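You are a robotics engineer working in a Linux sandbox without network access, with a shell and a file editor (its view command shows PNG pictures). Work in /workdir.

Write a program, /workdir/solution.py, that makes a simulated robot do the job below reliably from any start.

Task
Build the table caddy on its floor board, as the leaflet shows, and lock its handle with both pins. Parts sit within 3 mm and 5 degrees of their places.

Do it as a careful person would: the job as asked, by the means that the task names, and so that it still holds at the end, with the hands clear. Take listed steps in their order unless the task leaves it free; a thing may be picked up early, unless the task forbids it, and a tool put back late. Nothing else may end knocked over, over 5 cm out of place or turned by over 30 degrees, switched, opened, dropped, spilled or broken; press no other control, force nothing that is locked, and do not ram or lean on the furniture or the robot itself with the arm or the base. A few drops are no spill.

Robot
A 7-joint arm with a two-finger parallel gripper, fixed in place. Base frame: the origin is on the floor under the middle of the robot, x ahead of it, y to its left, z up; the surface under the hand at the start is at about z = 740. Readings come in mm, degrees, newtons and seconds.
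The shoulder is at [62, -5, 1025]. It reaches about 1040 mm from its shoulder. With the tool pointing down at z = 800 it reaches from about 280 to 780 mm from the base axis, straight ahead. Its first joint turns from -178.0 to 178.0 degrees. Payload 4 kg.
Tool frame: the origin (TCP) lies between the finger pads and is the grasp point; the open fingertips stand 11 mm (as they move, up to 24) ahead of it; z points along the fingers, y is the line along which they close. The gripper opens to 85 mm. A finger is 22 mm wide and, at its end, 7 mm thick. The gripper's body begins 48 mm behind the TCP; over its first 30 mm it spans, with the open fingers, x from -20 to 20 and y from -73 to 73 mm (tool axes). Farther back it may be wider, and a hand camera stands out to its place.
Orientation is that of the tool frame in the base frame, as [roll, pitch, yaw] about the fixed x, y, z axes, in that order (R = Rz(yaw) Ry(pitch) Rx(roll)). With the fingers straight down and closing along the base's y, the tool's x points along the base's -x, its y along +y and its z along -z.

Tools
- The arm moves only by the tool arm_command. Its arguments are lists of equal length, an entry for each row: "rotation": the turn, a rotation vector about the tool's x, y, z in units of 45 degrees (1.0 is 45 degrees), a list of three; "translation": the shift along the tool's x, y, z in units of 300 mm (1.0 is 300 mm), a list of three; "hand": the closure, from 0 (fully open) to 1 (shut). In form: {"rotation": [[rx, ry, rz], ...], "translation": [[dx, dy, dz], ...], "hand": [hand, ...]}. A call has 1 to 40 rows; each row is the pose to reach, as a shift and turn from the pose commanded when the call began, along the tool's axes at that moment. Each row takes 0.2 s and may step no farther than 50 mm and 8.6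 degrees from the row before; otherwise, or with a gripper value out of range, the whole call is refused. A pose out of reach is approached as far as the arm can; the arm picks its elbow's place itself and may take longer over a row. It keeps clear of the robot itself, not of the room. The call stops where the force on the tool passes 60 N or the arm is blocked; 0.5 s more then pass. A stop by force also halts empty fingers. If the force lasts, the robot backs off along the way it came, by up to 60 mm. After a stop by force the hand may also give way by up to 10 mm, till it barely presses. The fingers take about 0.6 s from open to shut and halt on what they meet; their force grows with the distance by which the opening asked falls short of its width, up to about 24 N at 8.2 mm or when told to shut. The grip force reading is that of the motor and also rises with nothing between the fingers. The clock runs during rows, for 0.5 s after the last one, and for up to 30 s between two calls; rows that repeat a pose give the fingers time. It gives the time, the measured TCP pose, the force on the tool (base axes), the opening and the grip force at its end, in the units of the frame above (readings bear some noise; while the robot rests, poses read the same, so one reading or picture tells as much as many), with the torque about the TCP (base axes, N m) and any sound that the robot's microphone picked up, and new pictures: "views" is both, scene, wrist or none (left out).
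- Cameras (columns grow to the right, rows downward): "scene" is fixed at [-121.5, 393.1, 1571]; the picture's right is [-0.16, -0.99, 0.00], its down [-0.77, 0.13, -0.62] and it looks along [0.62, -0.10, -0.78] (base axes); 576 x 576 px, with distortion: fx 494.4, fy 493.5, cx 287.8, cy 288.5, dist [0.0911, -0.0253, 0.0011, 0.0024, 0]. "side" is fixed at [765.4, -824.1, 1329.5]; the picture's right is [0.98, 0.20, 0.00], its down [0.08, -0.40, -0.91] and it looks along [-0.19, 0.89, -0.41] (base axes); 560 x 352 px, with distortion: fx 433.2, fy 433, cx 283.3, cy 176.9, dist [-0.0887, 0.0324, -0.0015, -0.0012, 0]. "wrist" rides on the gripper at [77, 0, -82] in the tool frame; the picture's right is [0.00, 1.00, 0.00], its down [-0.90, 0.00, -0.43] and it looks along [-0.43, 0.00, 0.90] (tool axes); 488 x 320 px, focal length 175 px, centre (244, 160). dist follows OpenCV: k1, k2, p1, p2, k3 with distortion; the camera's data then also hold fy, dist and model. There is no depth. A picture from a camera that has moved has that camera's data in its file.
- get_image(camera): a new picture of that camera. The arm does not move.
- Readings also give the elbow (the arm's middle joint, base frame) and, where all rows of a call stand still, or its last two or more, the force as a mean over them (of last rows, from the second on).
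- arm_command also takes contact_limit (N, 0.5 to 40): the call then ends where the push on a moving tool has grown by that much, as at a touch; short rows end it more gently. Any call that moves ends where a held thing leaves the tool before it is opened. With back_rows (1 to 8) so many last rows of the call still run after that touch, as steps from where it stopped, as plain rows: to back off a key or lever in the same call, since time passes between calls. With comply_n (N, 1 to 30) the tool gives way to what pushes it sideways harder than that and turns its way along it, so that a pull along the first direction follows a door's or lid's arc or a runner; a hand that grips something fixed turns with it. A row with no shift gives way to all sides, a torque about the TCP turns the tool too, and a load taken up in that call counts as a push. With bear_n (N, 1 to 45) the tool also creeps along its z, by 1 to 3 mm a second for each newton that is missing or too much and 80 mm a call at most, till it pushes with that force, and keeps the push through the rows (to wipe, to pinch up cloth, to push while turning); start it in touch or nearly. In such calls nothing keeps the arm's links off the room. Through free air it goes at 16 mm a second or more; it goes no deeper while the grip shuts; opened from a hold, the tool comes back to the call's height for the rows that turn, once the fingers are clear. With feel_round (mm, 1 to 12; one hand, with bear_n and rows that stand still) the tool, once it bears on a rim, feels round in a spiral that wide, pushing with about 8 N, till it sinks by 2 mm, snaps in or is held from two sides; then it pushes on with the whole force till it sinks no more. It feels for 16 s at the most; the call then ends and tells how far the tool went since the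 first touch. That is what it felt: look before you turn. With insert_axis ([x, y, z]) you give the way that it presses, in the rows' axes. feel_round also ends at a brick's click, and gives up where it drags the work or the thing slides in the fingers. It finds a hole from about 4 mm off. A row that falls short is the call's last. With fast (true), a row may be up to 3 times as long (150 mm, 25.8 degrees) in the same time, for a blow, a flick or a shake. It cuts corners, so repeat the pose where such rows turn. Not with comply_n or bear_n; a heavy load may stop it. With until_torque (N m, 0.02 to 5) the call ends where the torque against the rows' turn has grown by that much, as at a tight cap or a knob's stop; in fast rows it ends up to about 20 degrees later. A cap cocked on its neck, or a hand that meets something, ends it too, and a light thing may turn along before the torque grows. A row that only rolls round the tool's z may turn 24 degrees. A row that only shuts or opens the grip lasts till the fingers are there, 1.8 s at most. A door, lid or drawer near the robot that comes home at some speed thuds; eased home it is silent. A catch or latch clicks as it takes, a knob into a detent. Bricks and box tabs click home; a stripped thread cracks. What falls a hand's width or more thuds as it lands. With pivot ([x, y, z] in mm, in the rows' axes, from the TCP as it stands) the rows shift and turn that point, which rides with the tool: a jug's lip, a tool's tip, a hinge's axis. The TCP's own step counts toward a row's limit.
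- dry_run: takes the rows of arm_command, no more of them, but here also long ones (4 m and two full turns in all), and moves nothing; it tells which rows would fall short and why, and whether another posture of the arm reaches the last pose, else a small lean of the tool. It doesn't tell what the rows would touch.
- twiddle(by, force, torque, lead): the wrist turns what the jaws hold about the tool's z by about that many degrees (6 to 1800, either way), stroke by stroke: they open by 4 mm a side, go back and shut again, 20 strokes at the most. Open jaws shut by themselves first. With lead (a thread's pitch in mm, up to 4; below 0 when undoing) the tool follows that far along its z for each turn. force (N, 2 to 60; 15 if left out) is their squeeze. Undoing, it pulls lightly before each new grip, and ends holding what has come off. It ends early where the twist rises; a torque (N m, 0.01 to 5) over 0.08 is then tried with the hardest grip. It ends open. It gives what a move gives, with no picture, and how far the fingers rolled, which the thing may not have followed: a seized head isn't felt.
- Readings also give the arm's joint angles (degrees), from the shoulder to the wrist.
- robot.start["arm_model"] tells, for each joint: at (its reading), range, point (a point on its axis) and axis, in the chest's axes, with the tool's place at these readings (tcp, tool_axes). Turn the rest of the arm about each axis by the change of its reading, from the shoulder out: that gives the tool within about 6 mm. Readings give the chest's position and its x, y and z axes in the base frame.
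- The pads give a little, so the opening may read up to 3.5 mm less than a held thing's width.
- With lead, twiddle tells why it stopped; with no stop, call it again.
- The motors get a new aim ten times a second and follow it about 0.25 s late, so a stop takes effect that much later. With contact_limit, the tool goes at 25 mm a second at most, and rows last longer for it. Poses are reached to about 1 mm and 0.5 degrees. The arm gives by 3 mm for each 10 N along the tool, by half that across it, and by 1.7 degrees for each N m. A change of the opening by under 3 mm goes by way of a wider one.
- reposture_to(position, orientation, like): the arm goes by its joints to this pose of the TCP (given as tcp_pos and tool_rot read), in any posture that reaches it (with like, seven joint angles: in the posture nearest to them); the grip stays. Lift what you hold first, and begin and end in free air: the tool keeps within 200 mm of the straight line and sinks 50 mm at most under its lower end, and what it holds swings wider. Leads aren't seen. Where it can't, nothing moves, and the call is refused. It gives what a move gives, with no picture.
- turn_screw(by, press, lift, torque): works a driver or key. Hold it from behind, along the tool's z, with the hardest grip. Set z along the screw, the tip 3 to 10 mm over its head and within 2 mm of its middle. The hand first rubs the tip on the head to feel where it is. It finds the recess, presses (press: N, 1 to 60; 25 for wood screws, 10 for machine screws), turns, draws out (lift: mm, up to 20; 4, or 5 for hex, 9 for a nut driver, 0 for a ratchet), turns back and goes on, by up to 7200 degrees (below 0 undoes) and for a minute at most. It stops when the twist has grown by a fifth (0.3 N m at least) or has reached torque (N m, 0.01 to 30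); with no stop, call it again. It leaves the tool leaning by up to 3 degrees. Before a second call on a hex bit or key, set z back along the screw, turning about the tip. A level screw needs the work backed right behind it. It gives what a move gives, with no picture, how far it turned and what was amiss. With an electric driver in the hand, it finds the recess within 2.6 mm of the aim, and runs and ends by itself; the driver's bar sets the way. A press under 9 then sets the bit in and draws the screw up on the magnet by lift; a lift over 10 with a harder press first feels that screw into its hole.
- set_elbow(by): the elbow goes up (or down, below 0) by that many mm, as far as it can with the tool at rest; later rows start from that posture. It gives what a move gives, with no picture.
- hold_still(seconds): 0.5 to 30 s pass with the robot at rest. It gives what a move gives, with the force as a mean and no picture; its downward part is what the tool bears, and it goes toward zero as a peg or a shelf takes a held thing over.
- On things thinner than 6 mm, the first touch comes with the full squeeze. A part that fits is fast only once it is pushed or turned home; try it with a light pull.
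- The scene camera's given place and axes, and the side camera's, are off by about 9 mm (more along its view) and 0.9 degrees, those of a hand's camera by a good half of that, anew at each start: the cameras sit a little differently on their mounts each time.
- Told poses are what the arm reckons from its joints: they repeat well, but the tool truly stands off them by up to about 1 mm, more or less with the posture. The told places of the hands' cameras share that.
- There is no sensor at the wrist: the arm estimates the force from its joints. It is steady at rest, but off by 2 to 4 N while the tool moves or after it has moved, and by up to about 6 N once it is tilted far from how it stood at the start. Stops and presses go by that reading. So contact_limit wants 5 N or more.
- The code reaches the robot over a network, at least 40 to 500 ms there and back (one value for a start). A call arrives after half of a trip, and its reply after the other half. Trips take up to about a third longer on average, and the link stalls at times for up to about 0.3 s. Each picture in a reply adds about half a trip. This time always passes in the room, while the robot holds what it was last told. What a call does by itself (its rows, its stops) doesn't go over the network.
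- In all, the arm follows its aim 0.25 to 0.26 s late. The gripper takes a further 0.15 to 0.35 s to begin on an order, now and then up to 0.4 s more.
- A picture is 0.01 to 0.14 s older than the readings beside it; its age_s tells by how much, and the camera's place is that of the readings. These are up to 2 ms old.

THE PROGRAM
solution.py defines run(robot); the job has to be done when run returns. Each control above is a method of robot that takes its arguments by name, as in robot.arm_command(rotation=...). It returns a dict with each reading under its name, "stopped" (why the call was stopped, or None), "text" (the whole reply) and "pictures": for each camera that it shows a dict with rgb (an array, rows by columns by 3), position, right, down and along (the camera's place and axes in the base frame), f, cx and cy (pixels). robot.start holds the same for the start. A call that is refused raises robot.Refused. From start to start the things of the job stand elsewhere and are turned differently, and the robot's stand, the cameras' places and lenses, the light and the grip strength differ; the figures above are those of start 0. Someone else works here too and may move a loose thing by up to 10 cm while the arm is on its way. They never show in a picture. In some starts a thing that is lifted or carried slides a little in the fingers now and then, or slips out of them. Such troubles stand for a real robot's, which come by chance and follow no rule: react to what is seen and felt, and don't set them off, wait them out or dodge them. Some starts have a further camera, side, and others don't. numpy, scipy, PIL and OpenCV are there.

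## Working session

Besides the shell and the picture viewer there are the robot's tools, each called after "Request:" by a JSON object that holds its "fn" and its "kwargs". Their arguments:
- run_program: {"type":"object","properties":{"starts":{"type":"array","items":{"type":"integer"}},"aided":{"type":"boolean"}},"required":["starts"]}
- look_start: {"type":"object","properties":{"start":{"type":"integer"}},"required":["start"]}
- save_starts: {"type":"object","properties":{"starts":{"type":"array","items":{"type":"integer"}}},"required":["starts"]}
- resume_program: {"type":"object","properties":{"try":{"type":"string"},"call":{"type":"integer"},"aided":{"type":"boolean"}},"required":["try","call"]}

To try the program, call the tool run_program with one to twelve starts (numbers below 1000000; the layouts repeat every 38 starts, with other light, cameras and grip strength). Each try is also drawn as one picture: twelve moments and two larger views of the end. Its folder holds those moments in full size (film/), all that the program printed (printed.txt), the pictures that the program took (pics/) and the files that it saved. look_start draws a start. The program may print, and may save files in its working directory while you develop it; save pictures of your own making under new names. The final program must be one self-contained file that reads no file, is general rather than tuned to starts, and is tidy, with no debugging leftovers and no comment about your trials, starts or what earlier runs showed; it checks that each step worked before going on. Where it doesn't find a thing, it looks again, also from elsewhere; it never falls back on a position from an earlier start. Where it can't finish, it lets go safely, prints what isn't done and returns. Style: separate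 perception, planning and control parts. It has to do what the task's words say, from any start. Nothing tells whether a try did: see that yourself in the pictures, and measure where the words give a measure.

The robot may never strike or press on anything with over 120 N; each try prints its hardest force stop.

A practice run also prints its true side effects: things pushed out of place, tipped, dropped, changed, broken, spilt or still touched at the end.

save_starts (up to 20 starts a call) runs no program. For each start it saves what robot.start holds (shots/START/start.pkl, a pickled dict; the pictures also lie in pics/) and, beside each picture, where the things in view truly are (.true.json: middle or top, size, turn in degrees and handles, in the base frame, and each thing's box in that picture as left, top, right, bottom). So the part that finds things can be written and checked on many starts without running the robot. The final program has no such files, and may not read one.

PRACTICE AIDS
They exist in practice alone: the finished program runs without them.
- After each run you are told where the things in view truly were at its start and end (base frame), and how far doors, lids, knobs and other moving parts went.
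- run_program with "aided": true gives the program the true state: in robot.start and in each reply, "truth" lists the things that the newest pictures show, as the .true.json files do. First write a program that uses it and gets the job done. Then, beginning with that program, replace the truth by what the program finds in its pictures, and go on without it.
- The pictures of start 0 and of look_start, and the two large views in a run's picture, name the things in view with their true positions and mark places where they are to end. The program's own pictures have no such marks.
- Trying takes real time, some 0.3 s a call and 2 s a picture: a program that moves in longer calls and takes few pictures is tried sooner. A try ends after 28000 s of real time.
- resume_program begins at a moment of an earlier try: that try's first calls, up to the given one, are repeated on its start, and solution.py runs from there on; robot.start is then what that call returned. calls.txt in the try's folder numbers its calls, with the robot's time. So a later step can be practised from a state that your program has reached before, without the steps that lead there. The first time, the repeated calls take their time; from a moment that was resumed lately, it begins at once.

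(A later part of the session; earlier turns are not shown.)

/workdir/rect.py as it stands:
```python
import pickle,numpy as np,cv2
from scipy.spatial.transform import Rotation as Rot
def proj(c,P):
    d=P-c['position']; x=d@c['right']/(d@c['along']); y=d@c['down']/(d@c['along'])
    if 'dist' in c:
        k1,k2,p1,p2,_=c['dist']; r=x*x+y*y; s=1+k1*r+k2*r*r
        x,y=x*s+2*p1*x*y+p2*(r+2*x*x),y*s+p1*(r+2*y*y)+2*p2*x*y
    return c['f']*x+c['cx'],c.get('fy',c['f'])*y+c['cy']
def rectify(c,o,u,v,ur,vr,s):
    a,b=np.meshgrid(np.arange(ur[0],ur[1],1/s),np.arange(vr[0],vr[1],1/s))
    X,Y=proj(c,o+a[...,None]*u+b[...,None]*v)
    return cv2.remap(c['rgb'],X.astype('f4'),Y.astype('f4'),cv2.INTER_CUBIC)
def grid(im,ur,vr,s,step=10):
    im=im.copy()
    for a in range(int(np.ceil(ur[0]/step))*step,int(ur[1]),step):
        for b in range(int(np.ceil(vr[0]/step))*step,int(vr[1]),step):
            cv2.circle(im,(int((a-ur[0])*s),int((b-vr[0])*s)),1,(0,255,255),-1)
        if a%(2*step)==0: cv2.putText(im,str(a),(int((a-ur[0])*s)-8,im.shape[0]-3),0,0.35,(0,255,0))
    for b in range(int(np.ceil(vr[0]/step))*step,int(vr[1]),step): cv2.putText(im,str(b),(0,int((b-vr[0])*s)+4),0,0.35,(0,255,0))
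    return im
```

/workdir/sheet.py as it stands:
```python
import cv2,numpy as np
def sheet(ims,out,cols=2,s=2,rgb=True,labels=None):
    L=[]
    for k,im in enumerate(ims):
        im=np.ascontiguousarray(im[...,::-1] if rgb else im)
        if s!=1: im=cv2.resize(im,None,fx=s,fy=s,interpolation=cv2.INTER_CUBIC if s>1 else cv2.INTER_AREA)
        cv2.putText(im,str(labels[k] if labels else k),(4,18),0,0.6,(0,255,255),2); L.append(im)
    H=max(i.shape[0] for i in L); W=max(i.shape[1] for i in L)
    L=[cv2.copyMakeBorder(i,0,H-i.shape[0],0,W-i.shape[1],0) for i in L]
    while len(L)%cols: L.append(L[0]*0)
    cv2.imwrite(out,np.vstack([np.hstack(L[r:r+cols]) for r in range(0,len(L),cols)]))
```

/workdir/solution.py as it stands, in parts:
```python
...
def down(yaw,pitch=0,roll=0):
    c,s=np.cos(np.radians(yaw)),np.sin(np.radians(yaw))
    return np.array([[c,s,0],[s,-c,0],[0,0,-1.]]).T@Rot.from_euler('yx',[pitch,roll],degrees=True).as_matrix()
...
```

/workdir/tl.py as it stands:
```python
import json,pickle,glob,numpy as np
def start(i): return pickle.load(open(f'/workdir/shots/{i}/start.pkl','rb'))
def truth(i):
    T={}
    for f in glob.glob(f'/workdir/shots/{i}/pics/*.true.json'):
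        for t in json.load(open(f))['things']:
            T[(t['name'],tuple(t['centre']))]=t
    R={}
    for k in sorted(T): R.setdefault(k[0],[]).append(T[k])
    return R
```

```bash
mkdir -p /workdir/src; cd /workdir; cat > src/a_models.py <<'E'
"""Builds the table caddy: end boards, side rails, divider, handle bar and two pins.

Sections: geometry, models of the parts and of the hand, perception, planning, control, the job.
Lengths are in mm and angles in degrees; a pose is a 4 x 4 matrix in the robot's base frame.
"""
import itertools

import cv2
import numpy as np
from scipy.spatial import cKDTree
from scipy.spatial.transform import Rotation

# ======================================================================================
# Geometry
# ======================================================================================

X, Y, Z = np.eye(3)


def turn(vector):
    """Rotation matrix of a rotation vector in degrees."""
    return Rotation.from_rotvec(np.asarray(vector, float), degrees=True).as_matrix()


def turn_vector(matrix):
    return Rotation.from_matrix(matrix).as_rotvec(degrees=True)


def pose(position=(0, 0, 0), rotation=None):
    result = np.eye(4)
    result[:3, 3] = position
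    if rotation is not None:
        result[:3, :3] = rotation
    return result


def flat(x, y, z, yaw=0.0):
    return pose((x, y, z), turn(Z * yaw))


def inverse(frame):
    return pose(-frame[:3, :3].T @ frame[:3, 3], frame[:3, :3].T)


def apply(frame, points):
    return np.asarray(points, float) @ frame[:3, :3].T + frame[:3, 3]


def shifted(frame, offset):
    return pose(frame[:3, 3] + offset, frame[:3, :3])


def unit(vector):
    return vector / np.maximum(np.linalg.norm(vector, axis=-1, keepdims=True), 1e-9)


def bearing(vector):
    return np.degrees(np.arctan2(vector[1], vector[0]))


def wrap(angle):
    return (angle + 180.0) % 360.0 - 180.0


def gap(first, second):
    """Distance and angle between two poses."""
    return (np.linalg.norm(first[:3, 3] - second[:3, 3]),
            np.linalg.norm(turn_vector(first[:3, :3].T @ second[:3, :3])))


class Boxes:
    """A set of oriented boxes, for lines of sight and for clearances."""

    def __init__(self, centre, half, axes):
        self.centre = np.reshape(centre, (-1, 3)).astype(float)
        self.half = np.reshape(half, (-1, 3)).astype(float)
        self.axes = np.reshape(axes, (-1, 3, 3)).astype(float)

    @staticmethod
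    def span(x, y, z):
        limits = np.sort(np.array([x, y, z], float))
        return Boxes(limits.mean(1), (limits[:, 1] - limits[:, 0]) / 2, np.eye(3))

    @staticmethod
    def beam(start, end, side, half_side, half_other, overhang=0.0):
        """A box from one point to another, with one of its cross axes along `side`."""
        start, end = np.asarray(start, float), np.asarray(end, float)
        along = unit(end - start)
        other = unit(np.cross(along, side))
        axes = np.column_stack([np.cross(other, along), other, along])
        return Boxes((start + end) / 2, (half_side, half_other, np.linalg.norm(end - start) / 2 + overhang), axes)

    @staticmethod
    def join(sets):
        sets = list(sets)
        if not sets:
            return Boxes([], [], [])
        return Boxes(*(np.concatenate([getattr(s, name) for s in sets]) for name in ("centre", "half", "axes")))

    def moved(self, frame):
        return Boxes(apply(frame, self.centre), self.half, frame[:3, :3] @ self.axes)

    def grown(self, margin):
        return Boxes(self.centre, self.half + margin, self.axes)

    def corners(self):
        signs = np.array(list(itertools.product((-1, 1), repeat=3)))
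        return (self.centre[:, None] + np.einsum("bij,bkj->bki", self.axes, signs * self.half[:, None])).reshape(-1, 3)

    def distance_to(self, points):
        """Signed distance of each point to the nearest box (negative inside)."""
        excess = np.abs(np.einsum("pbi,bij->pbj", points[:, None] - self.centre, self.axes)) - self.half
        return (np.linalg.norm(np.maximum(excess, 0), axis=2) + np.minimum(excess.max(2), 0)).min(1)

    def hide(self, eye, points):
        """For each point, whether a box lies between it and the eye."""
        hidden = np.zeros(len(points), bool)
        rays = points - eye
        length = np.linalg.norm(rays, axis=1)
        offset = self.centre - eye
        along = offset @ (rays / length[:, None]).T
        radius = np.linalg.norm(self.half, axis=1)[:, None]
        near = ((offset ** 2).sum(1)[:, None] - along ** 2 < radius ** 2) & (along - radius < length)
        box, ray = np.nonzero(near)
        origin = np.einsum("bi,bij->bj", -offset, self.axes)[box]
        step = np.einsum("ni,nij->nj", rays[ray], self.axes[box])
        step[np.abs(step) < 1e-9] = 1e-9
        first, second = (-self.half[box] - origin) / step, (self.half[box] - origin) / step
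        enter, leave = np.minimum(first, second).max(1), np.maximum(first, second).min(1)
        hidden[ray[(enter < leave) & (enter < 1) & (leave > 0)]] = True
        return hidden

    def clearance(self, other, enough=40.0):
        """A lower bound of the distance between two sets (separating axes), capped at `enough`."""
        offset = other.centre - self.centre[:, None]
        reach = np.linalg.norm(self.half, axis=1)[:, None] + np.linalg.norm(other.half, axis=1)
        i, j = np.nonzero(np.linalg.norm(offset, axis=2) - reach < enough)
        if len(i) == 0:
            return enough
        a, b = self.axes[i].transpose(0, 2, 1), other.axes[j].transpose(0, 2, 1)
        crossed = np.cross(a[:, :, None], b[:, None]).reshape(-1, 9, 3)
        size = np.linalg.norm(crossed, axis=2, keepdims=True)
        axes = np.concatenate([a, b, np.where(size > 0.05, crossed / np.maximum(size, 0.05), a[:, :1])], axis=1)
        apart = (np.abs(axes @ offset[i, j][..., None]) - np.abs(axes @ self.axes[i]) @ self.half[i][..., None]
                 - np.abs(axes @ other.axes[j]) @ other.half[j][..., None])
        return min(enough, apart.max(1).min())


# ======================================================================================
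# Models
# ======================================================================================

TABLE_Z = 740.0
SLOT_X = 95.0          # end boards from the middle of the floor
RAIL_Y = 42.0          # side rails from the middle of the floor
RAIL_Z = 42.0          # middle of rails and divider above the floor
HOLE_Z = 145.0         # the handle's axis above the floor
END_TOP = 171.0
TENON = 15.4
PIN_X = 106.0          # pin holes from the middle of the handle bar
PIN_SHANK = 24.0
PIN_HEAD = 32.0


class Shape:
    """A rigid thing: its edges (two ends, two face normals), its solid boxes and its wood."""

    def __init__(self, wood, edges, boxes, twins=()):
        self.wood = wood
        self.edges = np.array(edges, float).reshape(-1, 4, 3)
        self.boxes = Boxes.join(boxes)
        self.twins = [np.eye(4)] + [pose(rotation=turn(axis * 180)) for axis in twins]
        self.corners = self.boxes.corners()
        self.low, self.high = self.corners.min(0), self.corners.max(0)
        self.middle = (self.low + self.high) / 2


def prism_edges(outline, half, frame=np.eye(4)):
    """Edges of an x-z outline (anticlockwise; clockwise for a hole) drawn out along y."""
    points = np.array([(x, 0.0, z) for x, z in outline])
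    following = np.roll(points, -1, axis=0)
    normals = unit(np.cross(Y, following - points))
    edges = []
    for i, (a, b, normal) in enumerate(zip(points, following, normals)):
        edges += [(a + side * half * Y, b + side * half * Y, normal, side * Y) for side in (-1, 1)]
        if normal @ normals[i - 1] < 0.9:
            edges.append((a - half * Y, a + half * Y, normal, normals[i - 1]))
    return [(*apply(frame, edge[:2]), *(np.array(edge[2:]) @ frame[:3, :3].T)) for edge in edges]


def post_edges(rings, frame=np.eye(4)):
    """Edges of a stack of rectangles (half x, half y, z), lowest first."""
    signs = np.array([(1, -1), (1, 1), (-1, 1), (-1, -1)])
    points = np.array([[(sx * hx, sy * hy, z) for sx, sy in signs] for hx, hy, z in rings], float)
    sides = unit(np.cross(np.roll(points, -1, axis=1)[:-1] - points[:-1], points[1:] - points[:-1]))
    faces = np.concatenate([np.tile(-Z, (1, 4, 1)), sides, np.tile(Z, (1, 4, 1))])
    edges = []
    for level, i in itertools.product(range(len(rings)), range(4)):
        edges.append((points[level, i], points[level, (i + 1) % 4], faces[level, i], faces[level + 1, i]))
        if level:
            edges.append((points[level - 1, i], points[level, i], faces[level, i], faces[level, i - 1]))
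    return [(*apply(frame, edge[:2]), *(np.array(edge[2:]) @ frame[:3, :3].T)) for edge in edges]


def mirrored(right_half):
    return list(right_half) + [(-x, z) for x, z in reversed(right_half)]


def opening(x, z, half_x, half_z):
    return [(x - half_x, z - half_z), (x - half_x, z + half_z), (x + half_x, z + half_z), (x + half_x, z - half_z)]


def both_sides(x, y, z):
    return [Boxes.span(np.multiply(x, side), y, z) for side in (-1, 1)]


def floor_shape():
    """Origin in the middle of the top face; x is the long way."""
    lying = pose((0, 0, -8), turn(X * 90))
    edges = prism_edges(mirrored([(120, -56), (120, 56)]), 8, lying)
    for side in (-1, 1):
        rim = prism_edges(opening(side * SLOT_X, 0, 6.3, 20.3), 8, lying)
        edges += [edge for edge in rim if min(edge[0][2], edge[1][2]) > -1]
    z = (-16, 0)
    boxes = [Boxes.span((-88.7, 88.7), (-56, 56), z), Boxes.span((-120, 120), (20.3, 56), z),
             Boxes.span((-120, 120), (-56, -20.3), z), *both_sides((101.3, 120), (-56, 56), z)]
    return Shape("orange", edges, boxes, [Z])


def end_board_shape():
    """Origin in the middle of the shoulder line above the tenon; y is the thickness."""
    outline = mirrored([(20, -TENON), (20, 0), (56, 0), (56, 60), (47.4, 60), (46.35, 59), (46.35, 42), (37.65, 42),
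                        (37.65, 59), (36.6, 60), (33, 60), (20, 115), (20, 158), (17, 166), (10, END_TOP)])
    edges = [edge for edge in prism_edges(outline, 6) if max(edge[0][2], edge[1][2]) > -0.1
             and min(edge[0][2], edge[1][2]) > -0.1]
    edges += post_edges([(19, 4.5, -TENON), (20, 6, 1.8 - TENON), (20, 6, 0)])[:-8]
    edges += [(np.array([sx * 20, sy * 6, 1.8 - TENON]), np.array([sx * 20, sy * 6, 0]), sx * X, sy * Y)
              for sx in (-1, 1) for sy in (-1, 1)]
    edges += prism_edges(opening(0, HOLE_Z, 8.5, 8.5), 6)
    y = (-6, 6)
    boxes = [Boxes.span((-20, 20), y, (1.8 - TENON, HOLE_Z - 8.5)), Boxes.span((-19, 19), (-4.5, 4.5), (-TENON, 0)),
             Boxes.span((-56, 56), y, (0, 42)), Boxes.span((-37.6, 37.6), y, (42, 59.6)),
             Boxes.span((-16.5, 16.5), y, (HOLE_Z + 8.5, 166)), Boxes.span((-10, 10), y, (166, END_TOP)),
             *both_sides((46.4, 56), y, (42, 59.8)), *both_sides((8.5, 20), y, (HOLE_Z - 8.5, 158.5))]
    boxes += [Boxes.beam((side * 26.2, 0, 58.4), (side * 13.2, 0, 113.4), Y, 6, 7) for side in (-1, 1)]
    return Shape("orange", edges, boxes, [Z])


def slat_shape(half_length, notch_x, notch_half, top_notch):
    """A side rail or the divider. Origin in its middle; y is the thickness; the two notches face down."""
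    inner, outer = notch_x - notch_half, notch_x + notch_half
    half = [(inner - 1.2, -18), (inner, -16.8), (inner, 0), (outer, 0), (outer, -16.8), (outer + 1.2, -18),
            (half_length, -18), (half_length, 14), (half_length - 4, 18)]
    if top_notch:
        half += [(top_notch + 1.2, 18), (top_notch, 16.8), (top_notch, 0)]
    y = (-4, 4)
    boxes = [Boxes.span((-inner, inner), y, (-18, 0)), *both_sides((outer, half_length), y, (-18, 14)),
             *both_sides((top_notch + 0.6 if top_notch else 0, half_length - 3.8), y, (0, 18))]
    return Shape("pale", prism_edges(mirrored(half), 4), boxes, [Z])


def bar_shape():
    """Origin in its middle; x is the long way and the pin holes run along z."""
    edges = post_edges([(5.5, 5.5, -125), (8, 8, -121), (8, 8, 121), (5.5, 5.5, 125)], pose(rotation=turn(Y * 90)))
    for side in (-1, 1):
        rim = prism_edges(opening(side * PIN_X, 0, 3.3, 3.3), 8, pose(rotation=turn(X * 90)))
        edges += [edge for edge in rim if abs(edge[0][2] - edge[1][2]) < 1]
    boxes = [Boxes.span((-121, 121), (-8, 8), (-8, 8)), Boxes.span((-125, 125), (-5.5, 5.5), (-5.5, 5.5))]
    return Shape("yellow", edges, boxes, [X, Y, Z])


def pin_shape():
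    """Origin under the head; y is the thickness."""
    edges = post_edges([(7.9, 3.9, 0), (7.9, 3.9, PIN_HEAD)])
    edges += [edge for edge in post_edges([(2, 2, -PIN_SHANK), (3, 3, 2.5 - PIN_SHANK), (3, 3, 0)])
              if min(edge[0][2], edge[1][2]) < -1]
    boxes = [Boxes.span((-7.9, 7.9), (-3.9, 3.9), (0, PIN_HEAD)), Boxes.span((-3, 3), (-3, 3), (2.5 - PIN_SHANK, 0)),
             Boxes.span((-2, 2), (-2, 2), (-PIN_SHANK, 0))]
    return Shape("dark", edges, boxes, [Z])


def parts_board_shape(holders):
    """Origin in the middle of the board's top; holders are blocks (x, y, half x, half y, height)."""
    edges = post_edges([(105, 135, -9), (105, 135, 0)])
    boxes = [Boxes.span((-105, 105), (-135, 135), (-9, 0))]
    for x, y, half_x, half_y, height in holders:
        edges += post_edges([(half_x, half_y, 0), (half_x, half_y, height)], pose((x, y, 0)))[4:]
        boxes.append(Boxes.span((x - half_x, x + half_x), (y - half_y, y + half_y), (0, height)))
    return Shape("board", edges, boxes)


def leaflet_shape():
    """Origin in the middle of the sheet's lower edge; the sheet leans back toward +y."""
    leaning = pose(rotation=turn(X * -LEAFLET_LEAN))
    edges = post_edges([(210, 0.5, 0), (210, 0.5, LEAFLET_HEIGHT)], leaning)
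    edges = [edge for edge in edges if min(apply(inverse(leaning), edge[:2])[:, 1]) < 0]
    return Shape("paper", edges, [Boxes.span((-210, 210), (-0.5, 0.5), (0, LEAFLET_HEIGHT)).moved(leaning)])


LEAFLET_LEAN = 27.0
LEAFLET_HEIGHT = 297.0
FLOOR = floor_shape()
END_BOARD = end_board_shape()
RAIL = slat_shape(116, SLOT_X, 6.35, 4.35)
DIVIDER = slat_shape(56, RAIL_Y, 4.35, 0)
BAR = bar_shape()
PIN = pin_shape()
LEAFLET = leaflet_shape()
END_KIT = parts_board_shape([(-60, 45, 14, 28, 17.6), (5, 45, 14, 28, 17.6), (70, -60, 10, 10, 26), (70, 20, 10, 10, 26),
                             (-30, -93, 20, 3.5, 12), (-30, -77, 20, 3.5, 12)])
RAIL_KIT = parts_board_shape([(x + side * 8, y, 3.5, 12, 12) for x in (15, 73) for y in (-55, 55) for side in (-1, 1)])

# Each part: its shape, the board that it is delivered on and its place there.
PARTS = {
    "end board 1": (END_BOARD, "end kit", flat(5, 45, 17.6, 90)),
    "end board 2": (END_BOARD, "end kit", flat(-60, 45, 17.6, 90)),
    "side rail 1": (RAIL, "rail kit", flat(15, 0, 18, 90)),
    "side rail 2": (RAIL, "rail kit", flat(73, 0, 18, 90)),
    "divider": (DIVIDER, "end kit", flat(-30, -85, 18, 0)),
    "pin 1": (PIN, "end kit", flat(70, -60, 26, 90)),
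    "pin 2": (PIN, "end kit", flat(70, 20, 26, 90)),
}

FULL_OPENING = 85.0


def fingertip(width):
    """How far the fingertips stand ahead of the TCP at this opening."""
    return np.sqrt(57.15 ** 2 - (width / 2 - 5.7) ** 2) - 32.9


def finger_boxes(width):
    """The two pads with their backs, in the tool frame."""
    tip, inner = fingertip(width), width / 2
    boxes = []
    for side in (-1, 1):
        y = side * np.array([inner, inner + 6.5])
        boxes += [Boxes.span((-11, 11), y, (tip - 37.5, tip - 2.5)), Boxes.span((-8.5, 8.5), y, (tip - 3, tip)),
                  Boxes.span((-7.5, 7.5), side * np.array([inner + 6.5, inner + 13.5]), (tip - 45, tip - 6))]
    return Boxes.join(boxes)


def palm_boxes(width):
    """The finger links, the gripper's body, its cameras and the wrist, in the tool frame."""
    tip, inner, share = fingertip(width), width / 2, width / FULL_OPENING
    boxes = [Boxes.span((-20, 20), (-24, 24), (-70, -48.5)), Boxes.span((-20, 20), (-43, 43), (-102, -64)),
             Boxes.span((-56, -34), (-18, 18), (-122, -83)), Boxes.span((35, 82), (-46, 46), (-170, -136)),
             Boxes((84, 0, -97), (13, 14, 13), turn(Y * -25.4)), Boxes.beam((35, 0, -122), (72, 0, -107), Y, 8, 5)]
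    for yaw in (0, 45):
        boxes += [Boxes((0, 0, -150), (36, 36, 50), turn(Z * yaw)), Boxes((0, 0, -280), (43, 43, 80), turn(Z * yaw))]
    for side in (-1, 1):
        joint, heel = (0, side * (inner + 7), tip - 43), (0, side * (inner + 25), tip - 50)
        knuckle = (0, side * (56 + 22 * share - 15 * share ** 2), -65 - 23 * share)
        boxes += [Boxes.beam((0, side * 12.7, -76), joint, X, 18, 6, 4), Boxes.beam(joint, heel, X, 14, 6, 3),
                  Boxes.beam(heel, knuckle, X, 14, 6.5, 6), Boxes.beam((0, side * 31, -84), knuckle, X, 8, 9)]
    return Boxes.join(boxes)


def hand_boxes(width):
    return Boxes.join([finger_boxes(width), palm_boxes(width)])


E
cat > src/b_fit.py <<'E'
# ======================================================================================
# Perception
# ======================================================================================

class Body:
    """A thing in the room. Its pose is kept relative to the thing that it sits in, if any."""

    def __init__(self, name, shape, local=None, parent=None):
        self.name, self.shape, self.parent = name, shape, parent
        self.local = np.eye(4) if local is None else local

    @property
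    def pose(self):
        return self.parent.pose @ self.local if self.parent else self.local

    def put(self, frame, parent=None):
        self.parent = parent
        self.local = inverse(parent.pose) @ frame if parent else frame

    def boxes(self):
        return self.shape.boxes.moved(self.pose)

    def middle(self):
        return apply(self.pose, self.shape.middle)

    def lineage(self):
        return [self] + (self.parent.lineage() if self.parent else [])


class View:
    """A picture with its camera. `mount` is a Body whose pose corrects the camera's told place."""

    def __init__(self, name, picture, mount, robot_boxes):
        self.name, self.mount, self.robot_boxes = name, mount, robot_boxes
        self.rgb = np.asarray(picture["rgb"])
        self.image = self.rgb.astype(np.float32)
        axes = np.column_stack([picture["right"], picture["down"], picture["along"]])
        self.told = pose(picture["position"], Rotation.from_matrix(axes).as_matrix())
        self.focal = np.array([picture["f"], picture.get("fy") or picture["f"]], float)
        self.centre = np.array([picture["cx"], picture["cy"]], float) + PIXEL_ORIGIN
        self.distortion = np.array(picture["dist"], float) if picture.get("dist") is not None else np.zeros(5)
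        self.size = np.array(self.rgb.shape[1::-1])
        self.slack = Body("slack", None)
        self.woods = None

    @property
    def pose(self):
        return self.told @ self.mount.local @ self.slack.local

    def project(self, points):
        """Pixel places (far outside for what is behind or beside the camera) and camera coordinates."""
        local = apply(inverse(self.pose), points)
        plane = local[..., :2] / np.maximum(local[..., 2:], 1.0)
        x, y = plane[..., 0], plane[..., 1]
        k1, k2, p1, p2, k3 = self.distortion
        r2 = x * x + y * y
        scale = 1 + r2 * (k1 + r2 * (k2 + r2 * k3))
        bent = np.stack([x * scale + 2 * p1 * x * y + p2 * (r2 + 2 * x * x),
                         y * scale + p1 * (r2 + 2 * y * y) + 2 * p2 * x * y], axis=-1)
        outside = (local[..., 2] < 15) | (r2 > 1.4 * np.sum((self.size / 2 / self.focal) ** 2))
        return np.where(outside[..., None], -1e4, bent * self.focal + self.centre), local

    def shows(self, pixels, margin=3):
        return np.all((pixels >= margin) & (pixels <= self.size - 1 - margin), axis=-1)

    def sees(self, points, solids):
        """Which points lie in the picture with nothing in front of them."""
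        seen = self.shows(self.project(points)[0])
        seen[seen] = ~Boxes.join([solids, self.robot_boxes]).hide(self.pose[:3, 3], points[seen])
        return seen


PIXEL_ORIGIN = -0.5    # told image centres count from the corner of the first pixel


def lookup(image, pixels):
    """Bilinear values of an image at an (n, m, 2) array of pixel places."""
    pixels = pixels.astype(np.float32)
    blocks = [cv2.remap(image, pixels[i:i + 30000], None, cv2.INTER_LINEAR, borderMode=cv2.BORDER_REPLICATE)
              for i in range(0, len(pixels), 30000)]
    return np.concatenate(blocks)


class EdgeSamples:
    """Points on the edges of some bodies that a view should show."""

    def __init__(self, view, bodies, solids, spacing=3.0):
        self.view, self.bodies = view, bodies
        eye = view.pose[:3, 3]
        columns = []
        for index, body in enumerate(bodies):
            edges = body.shape.edges
            local_eye = apply(inverse(body.pose), eye)
            middles = edges[:, :2].mean(1)
            facing = np.einsum("eki,ei->ek", edges[:, 2:], unit(local_eye - middles))
            along = edges[:, 1] - edges[:, 0]
            sight = middles - local_eye
            pixels = view.focal[0] * np.linalg.norm(np.cross(along, unit(sight)), axis=1) / np.linalg.norm(sight, axis=1)
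            counts = np.where((facing.max(1) > 0) & (pixels > 2.5), np.clip(pixels / spacing, 1, 70), 0).astype(int)
            edge = np.repeat(np.arange(len(edges)), counts)
            rank = np.arange(len(edge)) - np.repeat(np.cumsum(counts) - counts, counts)
            inset = np.minimum(0.8 / pixels[edge], 0.3)
            share = inset + (1 - 2 * inset) * (rank + 0.5) / counts[edge]
            points = edges[edge, 0] + share[:, None] * along[edge]
            lifted = apply(body.pose, points + 0.15 * unit(edges[edge, 2] + edges[edge, 3]))
            keep = view.sees(lifted, solids) if len(edge) else np.zeros(0, bool)
            columns.append((np.full(keep.sum(), index), edge[keep] + 1000 * index, points[keep],
                            unit(along[edge[keep]]), facing[edge[keep]].min(1) < 0.03))
        self.owner, self.edge, self.points, self.directions, self.outline = (np.concatenate(c) for c in zip(*columns))
        self.count = len(self.owner)
        if self.count:
            self.place()
            self.crowding = self.nearest_parallel()

    def place(self):
        frames = np.array([body.pose for body in self.bodies])[self.owner]
        self.world = np.einsum("nij,nj->ni", frames[:, :3, :3], self.points) + frames[:, :3, 3]
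        self.pixels, self.local = self.view.project(self.world)
        ahead = self.view.project(self.world + 0.2 * np.einsum("nij,nj->ni", frames[:, :3, :3], self.directions))[0]
        self.tangent = unit(ahead - self.pixels)
        self.normal = self.tangent[:, ::-1] * (-1, 1)

    def nearest_parallel(self):
        """Pixels from each sample to the next edge beside it; close edges blur into one."""
        pairs = cKDTree(self.pixels).query_pairs(5.0, output_type="ndarray")
        i, j = np.concatenate([pairs, pairs[:, ::-1]]).T
        offset = self.pixels[j] - self.pixels[i]
        beside = ((self.edge[i] != self.edge[j]) & (np.abs(np.sum(self.tangent[i] * self.tangent[j], axis=1)) > 0.9)
                  & (np.abs(np.sum(offset * self.tangent[i], axis=1)) < 2.2))
        distance = np.full(self.count, 9.0)
        np.minimum.at(distance, i[beside], np.abs(np.sum(offset * self.normal[i], axis=1))[beside])
        return distance

    def measure(self, reach):
        """Offset along the normal to the likeliest edge in the picture, and that edge's contrast."""
        self.place()
        steps = np.arange(-np.ceil(reach) - 2, np.ceil(reach) + 2.01, 0.5)
        line = self.pixels[:, None] + steps[:, None] * self.normal[:, None]
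        profile = sum(lookup(self.view.image, line + shift * self.tangent[:, None]) for shift in (-1, 0, 1)) / 3
        slope = np.linalg.norm(profile[:, 3:] - profile[:, :-3], axis=2)
        level = profile[:, 1:-2].mean(2) + profile[:, 2:-1].mean(2)
        places = (steps[3:] + steps[:-3]) / 2
        middle = slope[:, 1:-1]
        contrast = middle / (0.5 * level[:, 1:-1] + 40)
        peak = (middle >= slope[:, :-2]) & (middle > slope[:, 2:]) & (np.abs(places[1:-1]) <= reach + 0.25)
        merit = np.where(peak, np.minimum(contrast, 0.35) * np.exp(-0.8 * (places[1:-1] / reach) ** 2), 0)
        best, rows = merit.argmax(1), np.arange(self.count)
        left, top, right = (slope[rows, best + k] for k in range(3))
        offset = places[best + 1] + 0.25 * (right - left) / np.maximum(2 * top - left - right, 1e-6)
        return offset, np.where(merit[rows, best] > 0, contrast[rows, best], 0.0)

    def sensitivity(self):
        """Pixels along the normal for each mm that the point moves (base axes)."""
        x, y, z = self.local.T
        scaled = self.normal * self.view.focal / z[:, None]
        in_camera = np.column_stack([scaled, -(scaled[:, 0] * x + scaled[:, 1] * y) / z])
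        return in_camera @ self.view.pose[:3, :3].T


def spread(shift, angle):
    """Standard deviations of a pose along and about its own three axes."""
    return np.concatenate([np.broadcast_to(shift, 3), np.broadcast_to(angle, 3)]).astype(float)


def solids_of(bodies):
    return Boxes.join(body.boxes() for body in bodies).grown(-0.05)


def fit_edges(views, tracked, everything, freedom, reaches=(5, 3, 2, 1.3)):
    """Moves the bodies and cameras in `freedom` (Body: spread) till the tracked edges lie on those in the pictures.

    Returns the remaining standard deviations of each of them.
    """
    unknowns = list(freedom)
    column = {body: 6 * i for i, body in enumerate(unknowns)}
    prior = {body: body.local.copy() for body in unknowns}
    stiffness = np.concatenate([freedom[body] for body in unknowns]) ** -2.0
    normal_matrix = np.diag(stiffness)
    for reach in reaches:
        solids = solids_of(everything)
        samples = [s for s in (EdgeSamples(view, tracked, solids) for view in views) if s.count]
        for _ in range(2):
            rows, residuals, weights = [np.zeros((0, len(stiffness)))], [np.zeros(0)], [np.zeros(0)]
            for s in samples:
                offset, contrast = s.measure(reach)
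                pull = s.sensitivity()
                block = np.zeros((s.count, len(stiffness)))
                movers = [(mover, mover.pose, 1, s.owner == i) for i, body in enumerate(tracked) for mover in body.lineage()]
                movers += [(mover, s.view.pose, -1, slice(None)) for mover in (s.view.mount, s.view.slack)]
                for mover, frame, sign, which in movers:
                    if mover in column:
                        moment = np.cross(s.world[which] - frame[:3, 3], pull[which]) * np.radians(1)
                        block[which, column[mover]:column[mover] + 6] = sign * np.hstack(
                            [pull[which] @ frame[:3, :3], moment @ frame[:3, :3]])
                _, edge, members = np.unique(s.edge, return_inverse=True, return_counts=True)
                bias = 0.12 + 0.45 * np.minimum(s.crowding, 3.5 - s.crowding).clip(0)
                variance = (0.15 + 0.02 / np.maximum(contrast, 1e-3)) ** 2 + members[edge] * bias ** 2
                rows.append(block)
                residuals.append(offset)
                weights.append((contrast > 0.04) / variance)
            rows, residuals, weights = np.concatenate(rows), np.concatenate(residuals), np.concatenate(weights)
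            changes = [inverse(prior[body]) @ body.local for body in unknowns]
            drift = np.concatenate([np.r_[c[:3, 3], turn_vector(c[:3, :3])] for c in changes])
            step = np.zeros(len(stiffness))
            for width in (1.0, 0.5, 0.3, 0.3):
                robust = weights / (1 + ((residuals - rows @ step) / (width * reach)) ** 2) ** 2
                normal_matrix = rows.T @ (rows * robust[:, None]) + np.diag(stiffness)
                step = np.linalg.solve(normal_matrix, rows.T @ (robust * residuals) - stiffness * drift)
            for body in unknowns:
                change = step[column[body]:column[body] + 6]
                body.local = body.local @ pose(change[:3], turn(change[3:]))
    deviation = np.sqrt(np.diag(np.linalg.inv(normal_matrix)))
    return {body: deviation[column[body]:column[body] + 6] for body in unknowns}


def edge_support(views, body, everything):
    """The share of a body's outline that the pictures confirm, and how many points were tried."""
    solids = solids_of(everything)
    found = tried = 0
    for view in views:
        samples = EdgeSamples(view, [body], solids)
        if samples.count:
            offset, contrast = samples.measure(1.5)
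            allowed = 0.8 + 0.5 * np.minimum(samples.crowding, 3.5 - samples.crowding).clip(0)
            found += np.sum((np.clip(contrast / 0.08, 0, 1) * (np.abs(offset) < allowed))[samples.outline])
            tried += np.sum(samples.outline)
    return found / max(tried, 1), tried


E
cat > dev.py <<'E'
import glob,pickle,sys,time
exec(''.join(open(f).read() for f in sorted(glob.glob('/workdir/src/[a-z]_*.py'))))
from tl import start,truth
from sheet import sheet
np.set_printoptions(suppress=True,precision=2,linewidth=170)
CAM_IN_TOOL=None
def tool_of(r): return pose(r['tcp_pos'],Rotation.from_euler('xyz',r['tool_rot'],degrees=True).as_matrix())
def overlay(view,bodies,everything=None,s=3,crop=None,meas=False):
    im=cv2.resize(view.rgb,None,fx=s,fy=s,interpolation=cv2.INTER_CUBIC)
    S=EdgeSamples(view,bodies,solids_of(everything or bodies))
    if S.count:
        off,con=S.measure(1.5)
        for p,o,c in zip(S.pixels,off,con):
            q=(p+0.5)*s-0.5
            cv2.circle(im,(int(round(q[0]*16)),int(round(q[1]*16))),10,(0,255,0) if abs(o)<0.6 and c>0.04 else (255,0,255),-1,cv2.LINE_AA,4)
        if crop=='auto':
            lo=np.maximum(S.pixels.min(0)-12,0).astype(int); hi=(S.pixels.max(0)+12).astype(int); crop=(lo[0],lo[1],hi[0],hi[1])
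    if crop is not None and crop!='auto': im=im[crop[1]*s:crop[3]*s,crop[0]*s:crop[2]*s]
    return im
def p6(T): return np.r_[T[:3,3],turn_vector(T[:3,:3])]
E
cat > t1.py <<'E'
from dev import *
import dev
L=pickle.load(open('runs/003_start0/log.pkl','rb')); s0=start(0)
c=s0['pictures']['wrist']; m=Body('m',None)
v=View('w',c,m,None); CT=inverse(tool_of(s0))@v.told; print(p6(CT))
for org in (-0.5,0.0):
    dev.PIXEL_ORIGIN=org
    m=Body('m',None); V=[]
    for l in L:
        v=View('w',l['pictures']['wrist'],m,None); v.robot_boxes=hand_boxes(85).grown(2).moved(v.told@inverse(CT)); 
        b=v.robot_boxes; k=b.distance_to(v.told[None,:3,3]); 
        keep=[Boxes(b.centre[i],b.half[i],b.axes[i]).distance_to(v.told[None,:3,3])[0]>8 for i in range(len(b.centre))]
        v.robot_boxes=Boxes(b.centre[keep],b.half[keep],b.axes[keep]); V.append(v)
    F=Body('floor',FLOOR,flat(510,331,756,70))
    t=time.time()
    r=fit_edges(V[2:11],[F],[F],{F:spread((3,3,0.5),(0.05,0.05,2)),m:spread(5,0.6)},(10,6,3,2,1.3))
    print(org,p6(F.pose),p6(m.local),r[m],time.time()-t,edge_support(V[2:11],F,[F]))
    print('mount in tool',p6(CT@m.local@inverse(CT)), (CT@m.local)[:3,3])
    fr={F:spread((3,3,0.5),(0.05,0.05,2)),m:spread(5,0.6)}; fr.update({v.slack:spread(0.4,0.04) for v in V[2:11]})
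    r=fit_edges(V[2:11],[F],[F],fr,(2,1.3))
    print(org,p6(F.pose),p6(m.local),r[m],edge_support(V[2:11],F,[F]))
    for v in V[2:11]: print(p6(v.slack.local))
    if org==-0.5:
        sheet([overlay(V[k],[F],s=2) for k in (3,4,6,9)],'v/a.png',2,1)
        pickle.dump((V,m),open('v/V0.pkl','wb'))
E
python3 t1.py
```

```text
[ 77.1   -0.9  -81.4  -19.96 -19.91  88.39]
-0.5 [509.7  330.25 755.95   0.01   0.    70.24] [ 1.49  1.71 -5.67 -0.11  0.03 -0.5 ] [0.08 0.25 0.45 0.03 0.02 0.03] 0.19357585906982422 (np.float64(0.9801663467690339), np.int64(1563))
mount in tool [ 0.74  1.84 -6.    0.19 -0.11 -0.46] [ 77.99   0.58 -87.25]
-0.5 [509.67 330.2  755.95   0.01   0.01  70.25] [ 1.48  1.88 -5.9  -0.08  0.03 -0.5 ] [0.25 0.34 0.47 0.06 0.06 0.12] (np.float64(0.9897370109044259), np.int64(1559))
[ 0.05  0.24 -0.24 -0.02  0.    0.  ]
[-0.05 -0.2   0.27  0.   -0.   -0.  ]
[ 0.11  0.15  0.15 -0.01  0.01  0.01]
[-0.33 -0.05  0.04  0.   -0.02  0.02]
[ 0.19 -0.03 -0.48  0.01  0.   -0.  ]
[-0.21  0.05 -0.15  0.01 -0.01 -0.  ]
[ 0.01 -0.02  0.25 -0.    0.   -0.01]
[ 0.06 -0.14  0.16 -0.    0.01 -0.01]
[0.17 0.01 0.01 0.02 0.   0.  ]
0.0 [509.67 330.26 755.93   0.01  -0.    70.27] [ 1.87  1.79 -5.7  -0.23  0.07 -0.54] [0.08 0.25 0.45 0.04 0.02 0.03] 0.17900943756103516 (np.float64(0.9775784753363229), np.int64(1561))
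mount in tool [ 0.51  2.32 -6.23  0.17 -0.23 -0.52] [ 77.93   0.97 -87.32]
0.0 [509.64 330.19 755.93   0.01   0.    70.25] [ 1.81  2.1  -5.95 -0.17  0.09 -0.52] [0.25 0.34 0.47 0.06 0.06 0.12] (np.float64(0.9897304236200257), np.int64(1558))
[ 0.18  0.34 -0.24 -0.02  0.01  0.01]
[-0.05 -0.19  0.31  0.   -0.    0.  ]
[ 0.06  0.1   0.1  -0.01  0.01  0.01]
[-0.38 -0.07  0.21  0.   -0.03  0.02]
[ 0.12 -0.04 -0.46  0.01  0.   -0.01]
[-0.21  0.02 -0.22  0.01 -0.01 -0.01]
[ 0.03  0.02  0.29 -0.    0.   -0.01]
[ 0.03 -0.17  0.08 -0.    0.01 -0.01]
[ 0.22 -0.02 -0.07  0.02  0.01 -0.  ]
```

View /workdir/v/a.png

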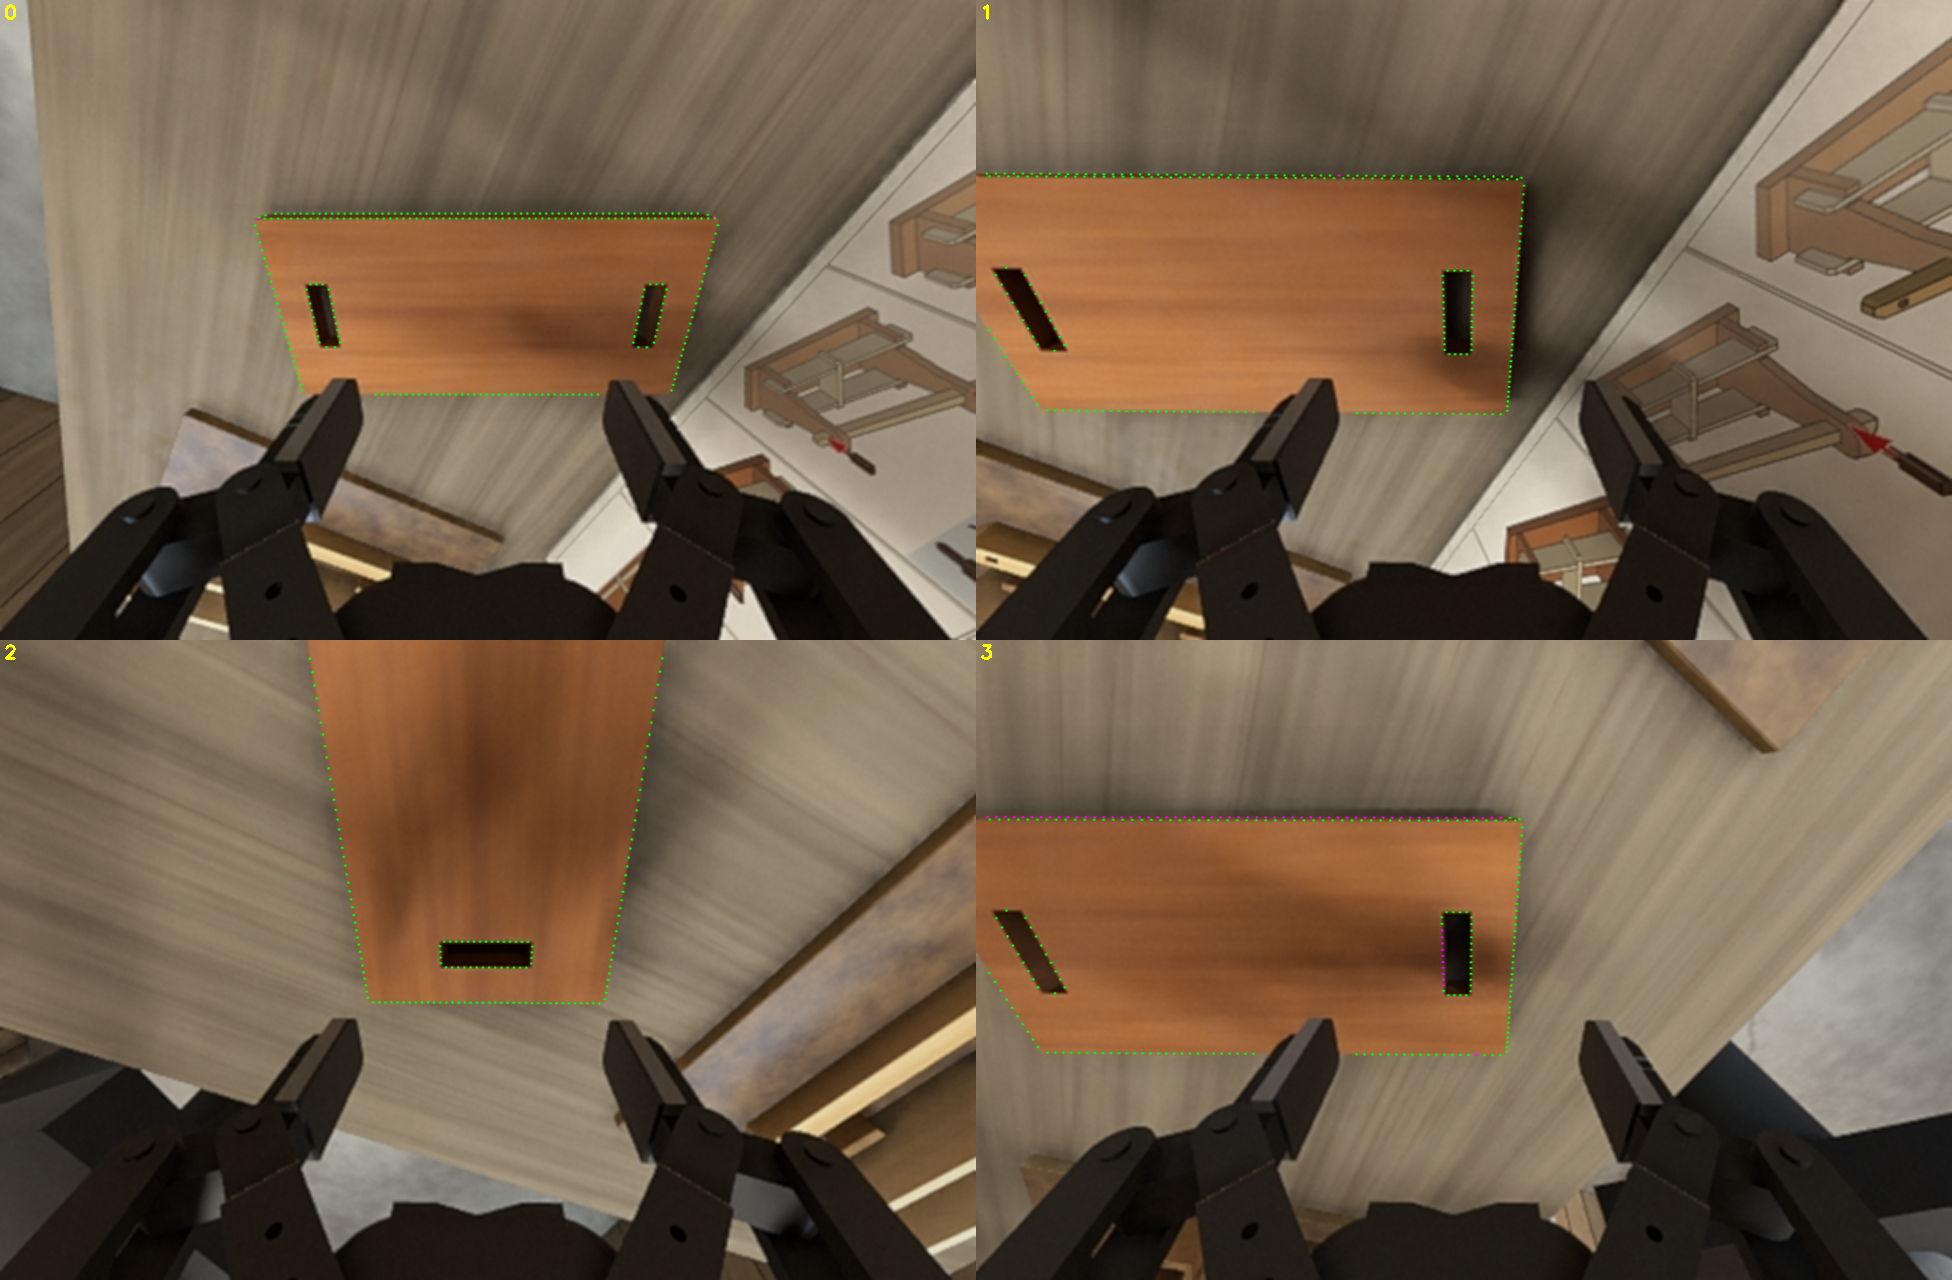

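```bash
cd /workdir; cat > t2.py <<'E'
from dev import *
import dev
from rect import rectify,grid
V,m=pickle.load(open('v/V0.pkl','rb'))
B={'floor':Body('floor',FLOOR,flat(509.7,330.2,756,70.25)),'end kit':Body('end kit',END_KIT,flat(263,528,749,-39)),'rail kit':Body('rail kit',RAIL_KIT,flat(683,103,749,-53))}
for n,(s,k,T) in PARTS.items(): B[n]=Body(n,s,T.copy(),B[k])
B['bar']=Body('bar',BAR,flat(686,148,757,36))
A=list(B.values()); P=[B[n] for n in PARTS]+[B['bar']]
fr={B[k]:spread((3,3,0.1),(0.02,0.02,1)) for k in ('end kit','rail kit','bar')}
fit_edges(V[11:],P+[B['end kit'],B['rail kit']],A,fr,(3,2))
fr.update({B[n]:spread((1,1,1),(0.5,0.5,0.5)) for n in PARTS}); fr.update({v.slack:spread(0.4,0.04) for v in V[11:]})
r=fit_edges(V[11:],P+[B['end kit'],B['rail kit']],A,fr,(2,1.3))
for b in A: print(b.name,p6(b.local),edge_support(V[11:],b,A))
def cam(v): T=v.pose; return dict(position=T[:3,3],right=T[:3,0],down=T[:3,1],along=T[:3,2],f=v.focal[0],cx=v.centre[0],cy=v.centre[1],rgb=v.rgb)
def rec(v,k,z,ur,vr,s=5): T=B[k].pose; return grid(rectify(cam(v),T[:3,3]+Z*z,T[:3,0],T[:3,1],ur,vr,s),ur,vr,s)
sheet([overlay(V[k],A,s=3,crop=c) for k,c in ((12,(60,30,430,240)),(19,(130,0,420,200)),(22,(130,20,420,260)),(18,(80,90,370,260)))],'v/a.png',2,0.85)
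pickle.dump((V,m,B),open('v/V1.pkl','wb'))
E
python3 t2.py
```

```text
floor [509.7  330.2  756.     0.     0.    70.25] (np.float64(0.5930232558139535), np.int64(86))
end kit [262.67 528.44 749.25  -0.01   0.04 -38.33] (np.float64(0.8139361467351808), np.int64(989))
rail kit [681.91 102.41 749.1   -0.02  -0.01 -52.3 ] (np.float64(0.7841596477134819), np.int64(1133))
end board 1 [ 5.13 44.2  18.15  0.15  0.05 89.81] (np.float64(0.9359716298628826), np.int64(490))
end board 2 [-59.83  44.38  17.97   0.12  -0.02  89.89] (np.float64(0.9227302689985796), np.int64(275))
side rail 1 [15.34  0.24 18.4   0.18  0.25 89.88] (np.float64(0.946817947279477), np.int64(705))
side rail 2 [73.46  0.15 18.33 -0.24 -0.12 89.89] (np.float64(0.9661815776789825), np.int64(543))
divider [-30.05 -86.13  18.25  -0.87   0.42  -0.21] (np.float64(0.9307148051711748), np.int64(212))
pin 1 [ 70.67 -60.7   25.45   0.46  -0.54  89.93] (np.float64(0.8204904688466893), np.int64(101))
pin 2 [70.08 19.07 25.36  0.38  0.64 90.22] (np.float64(0.8817486931295956), np.int64(85))
bar [685.09 147.41 756.93   0.    -0.    36.59] (np.float64(0.988068595765129), np.int64(504))
```

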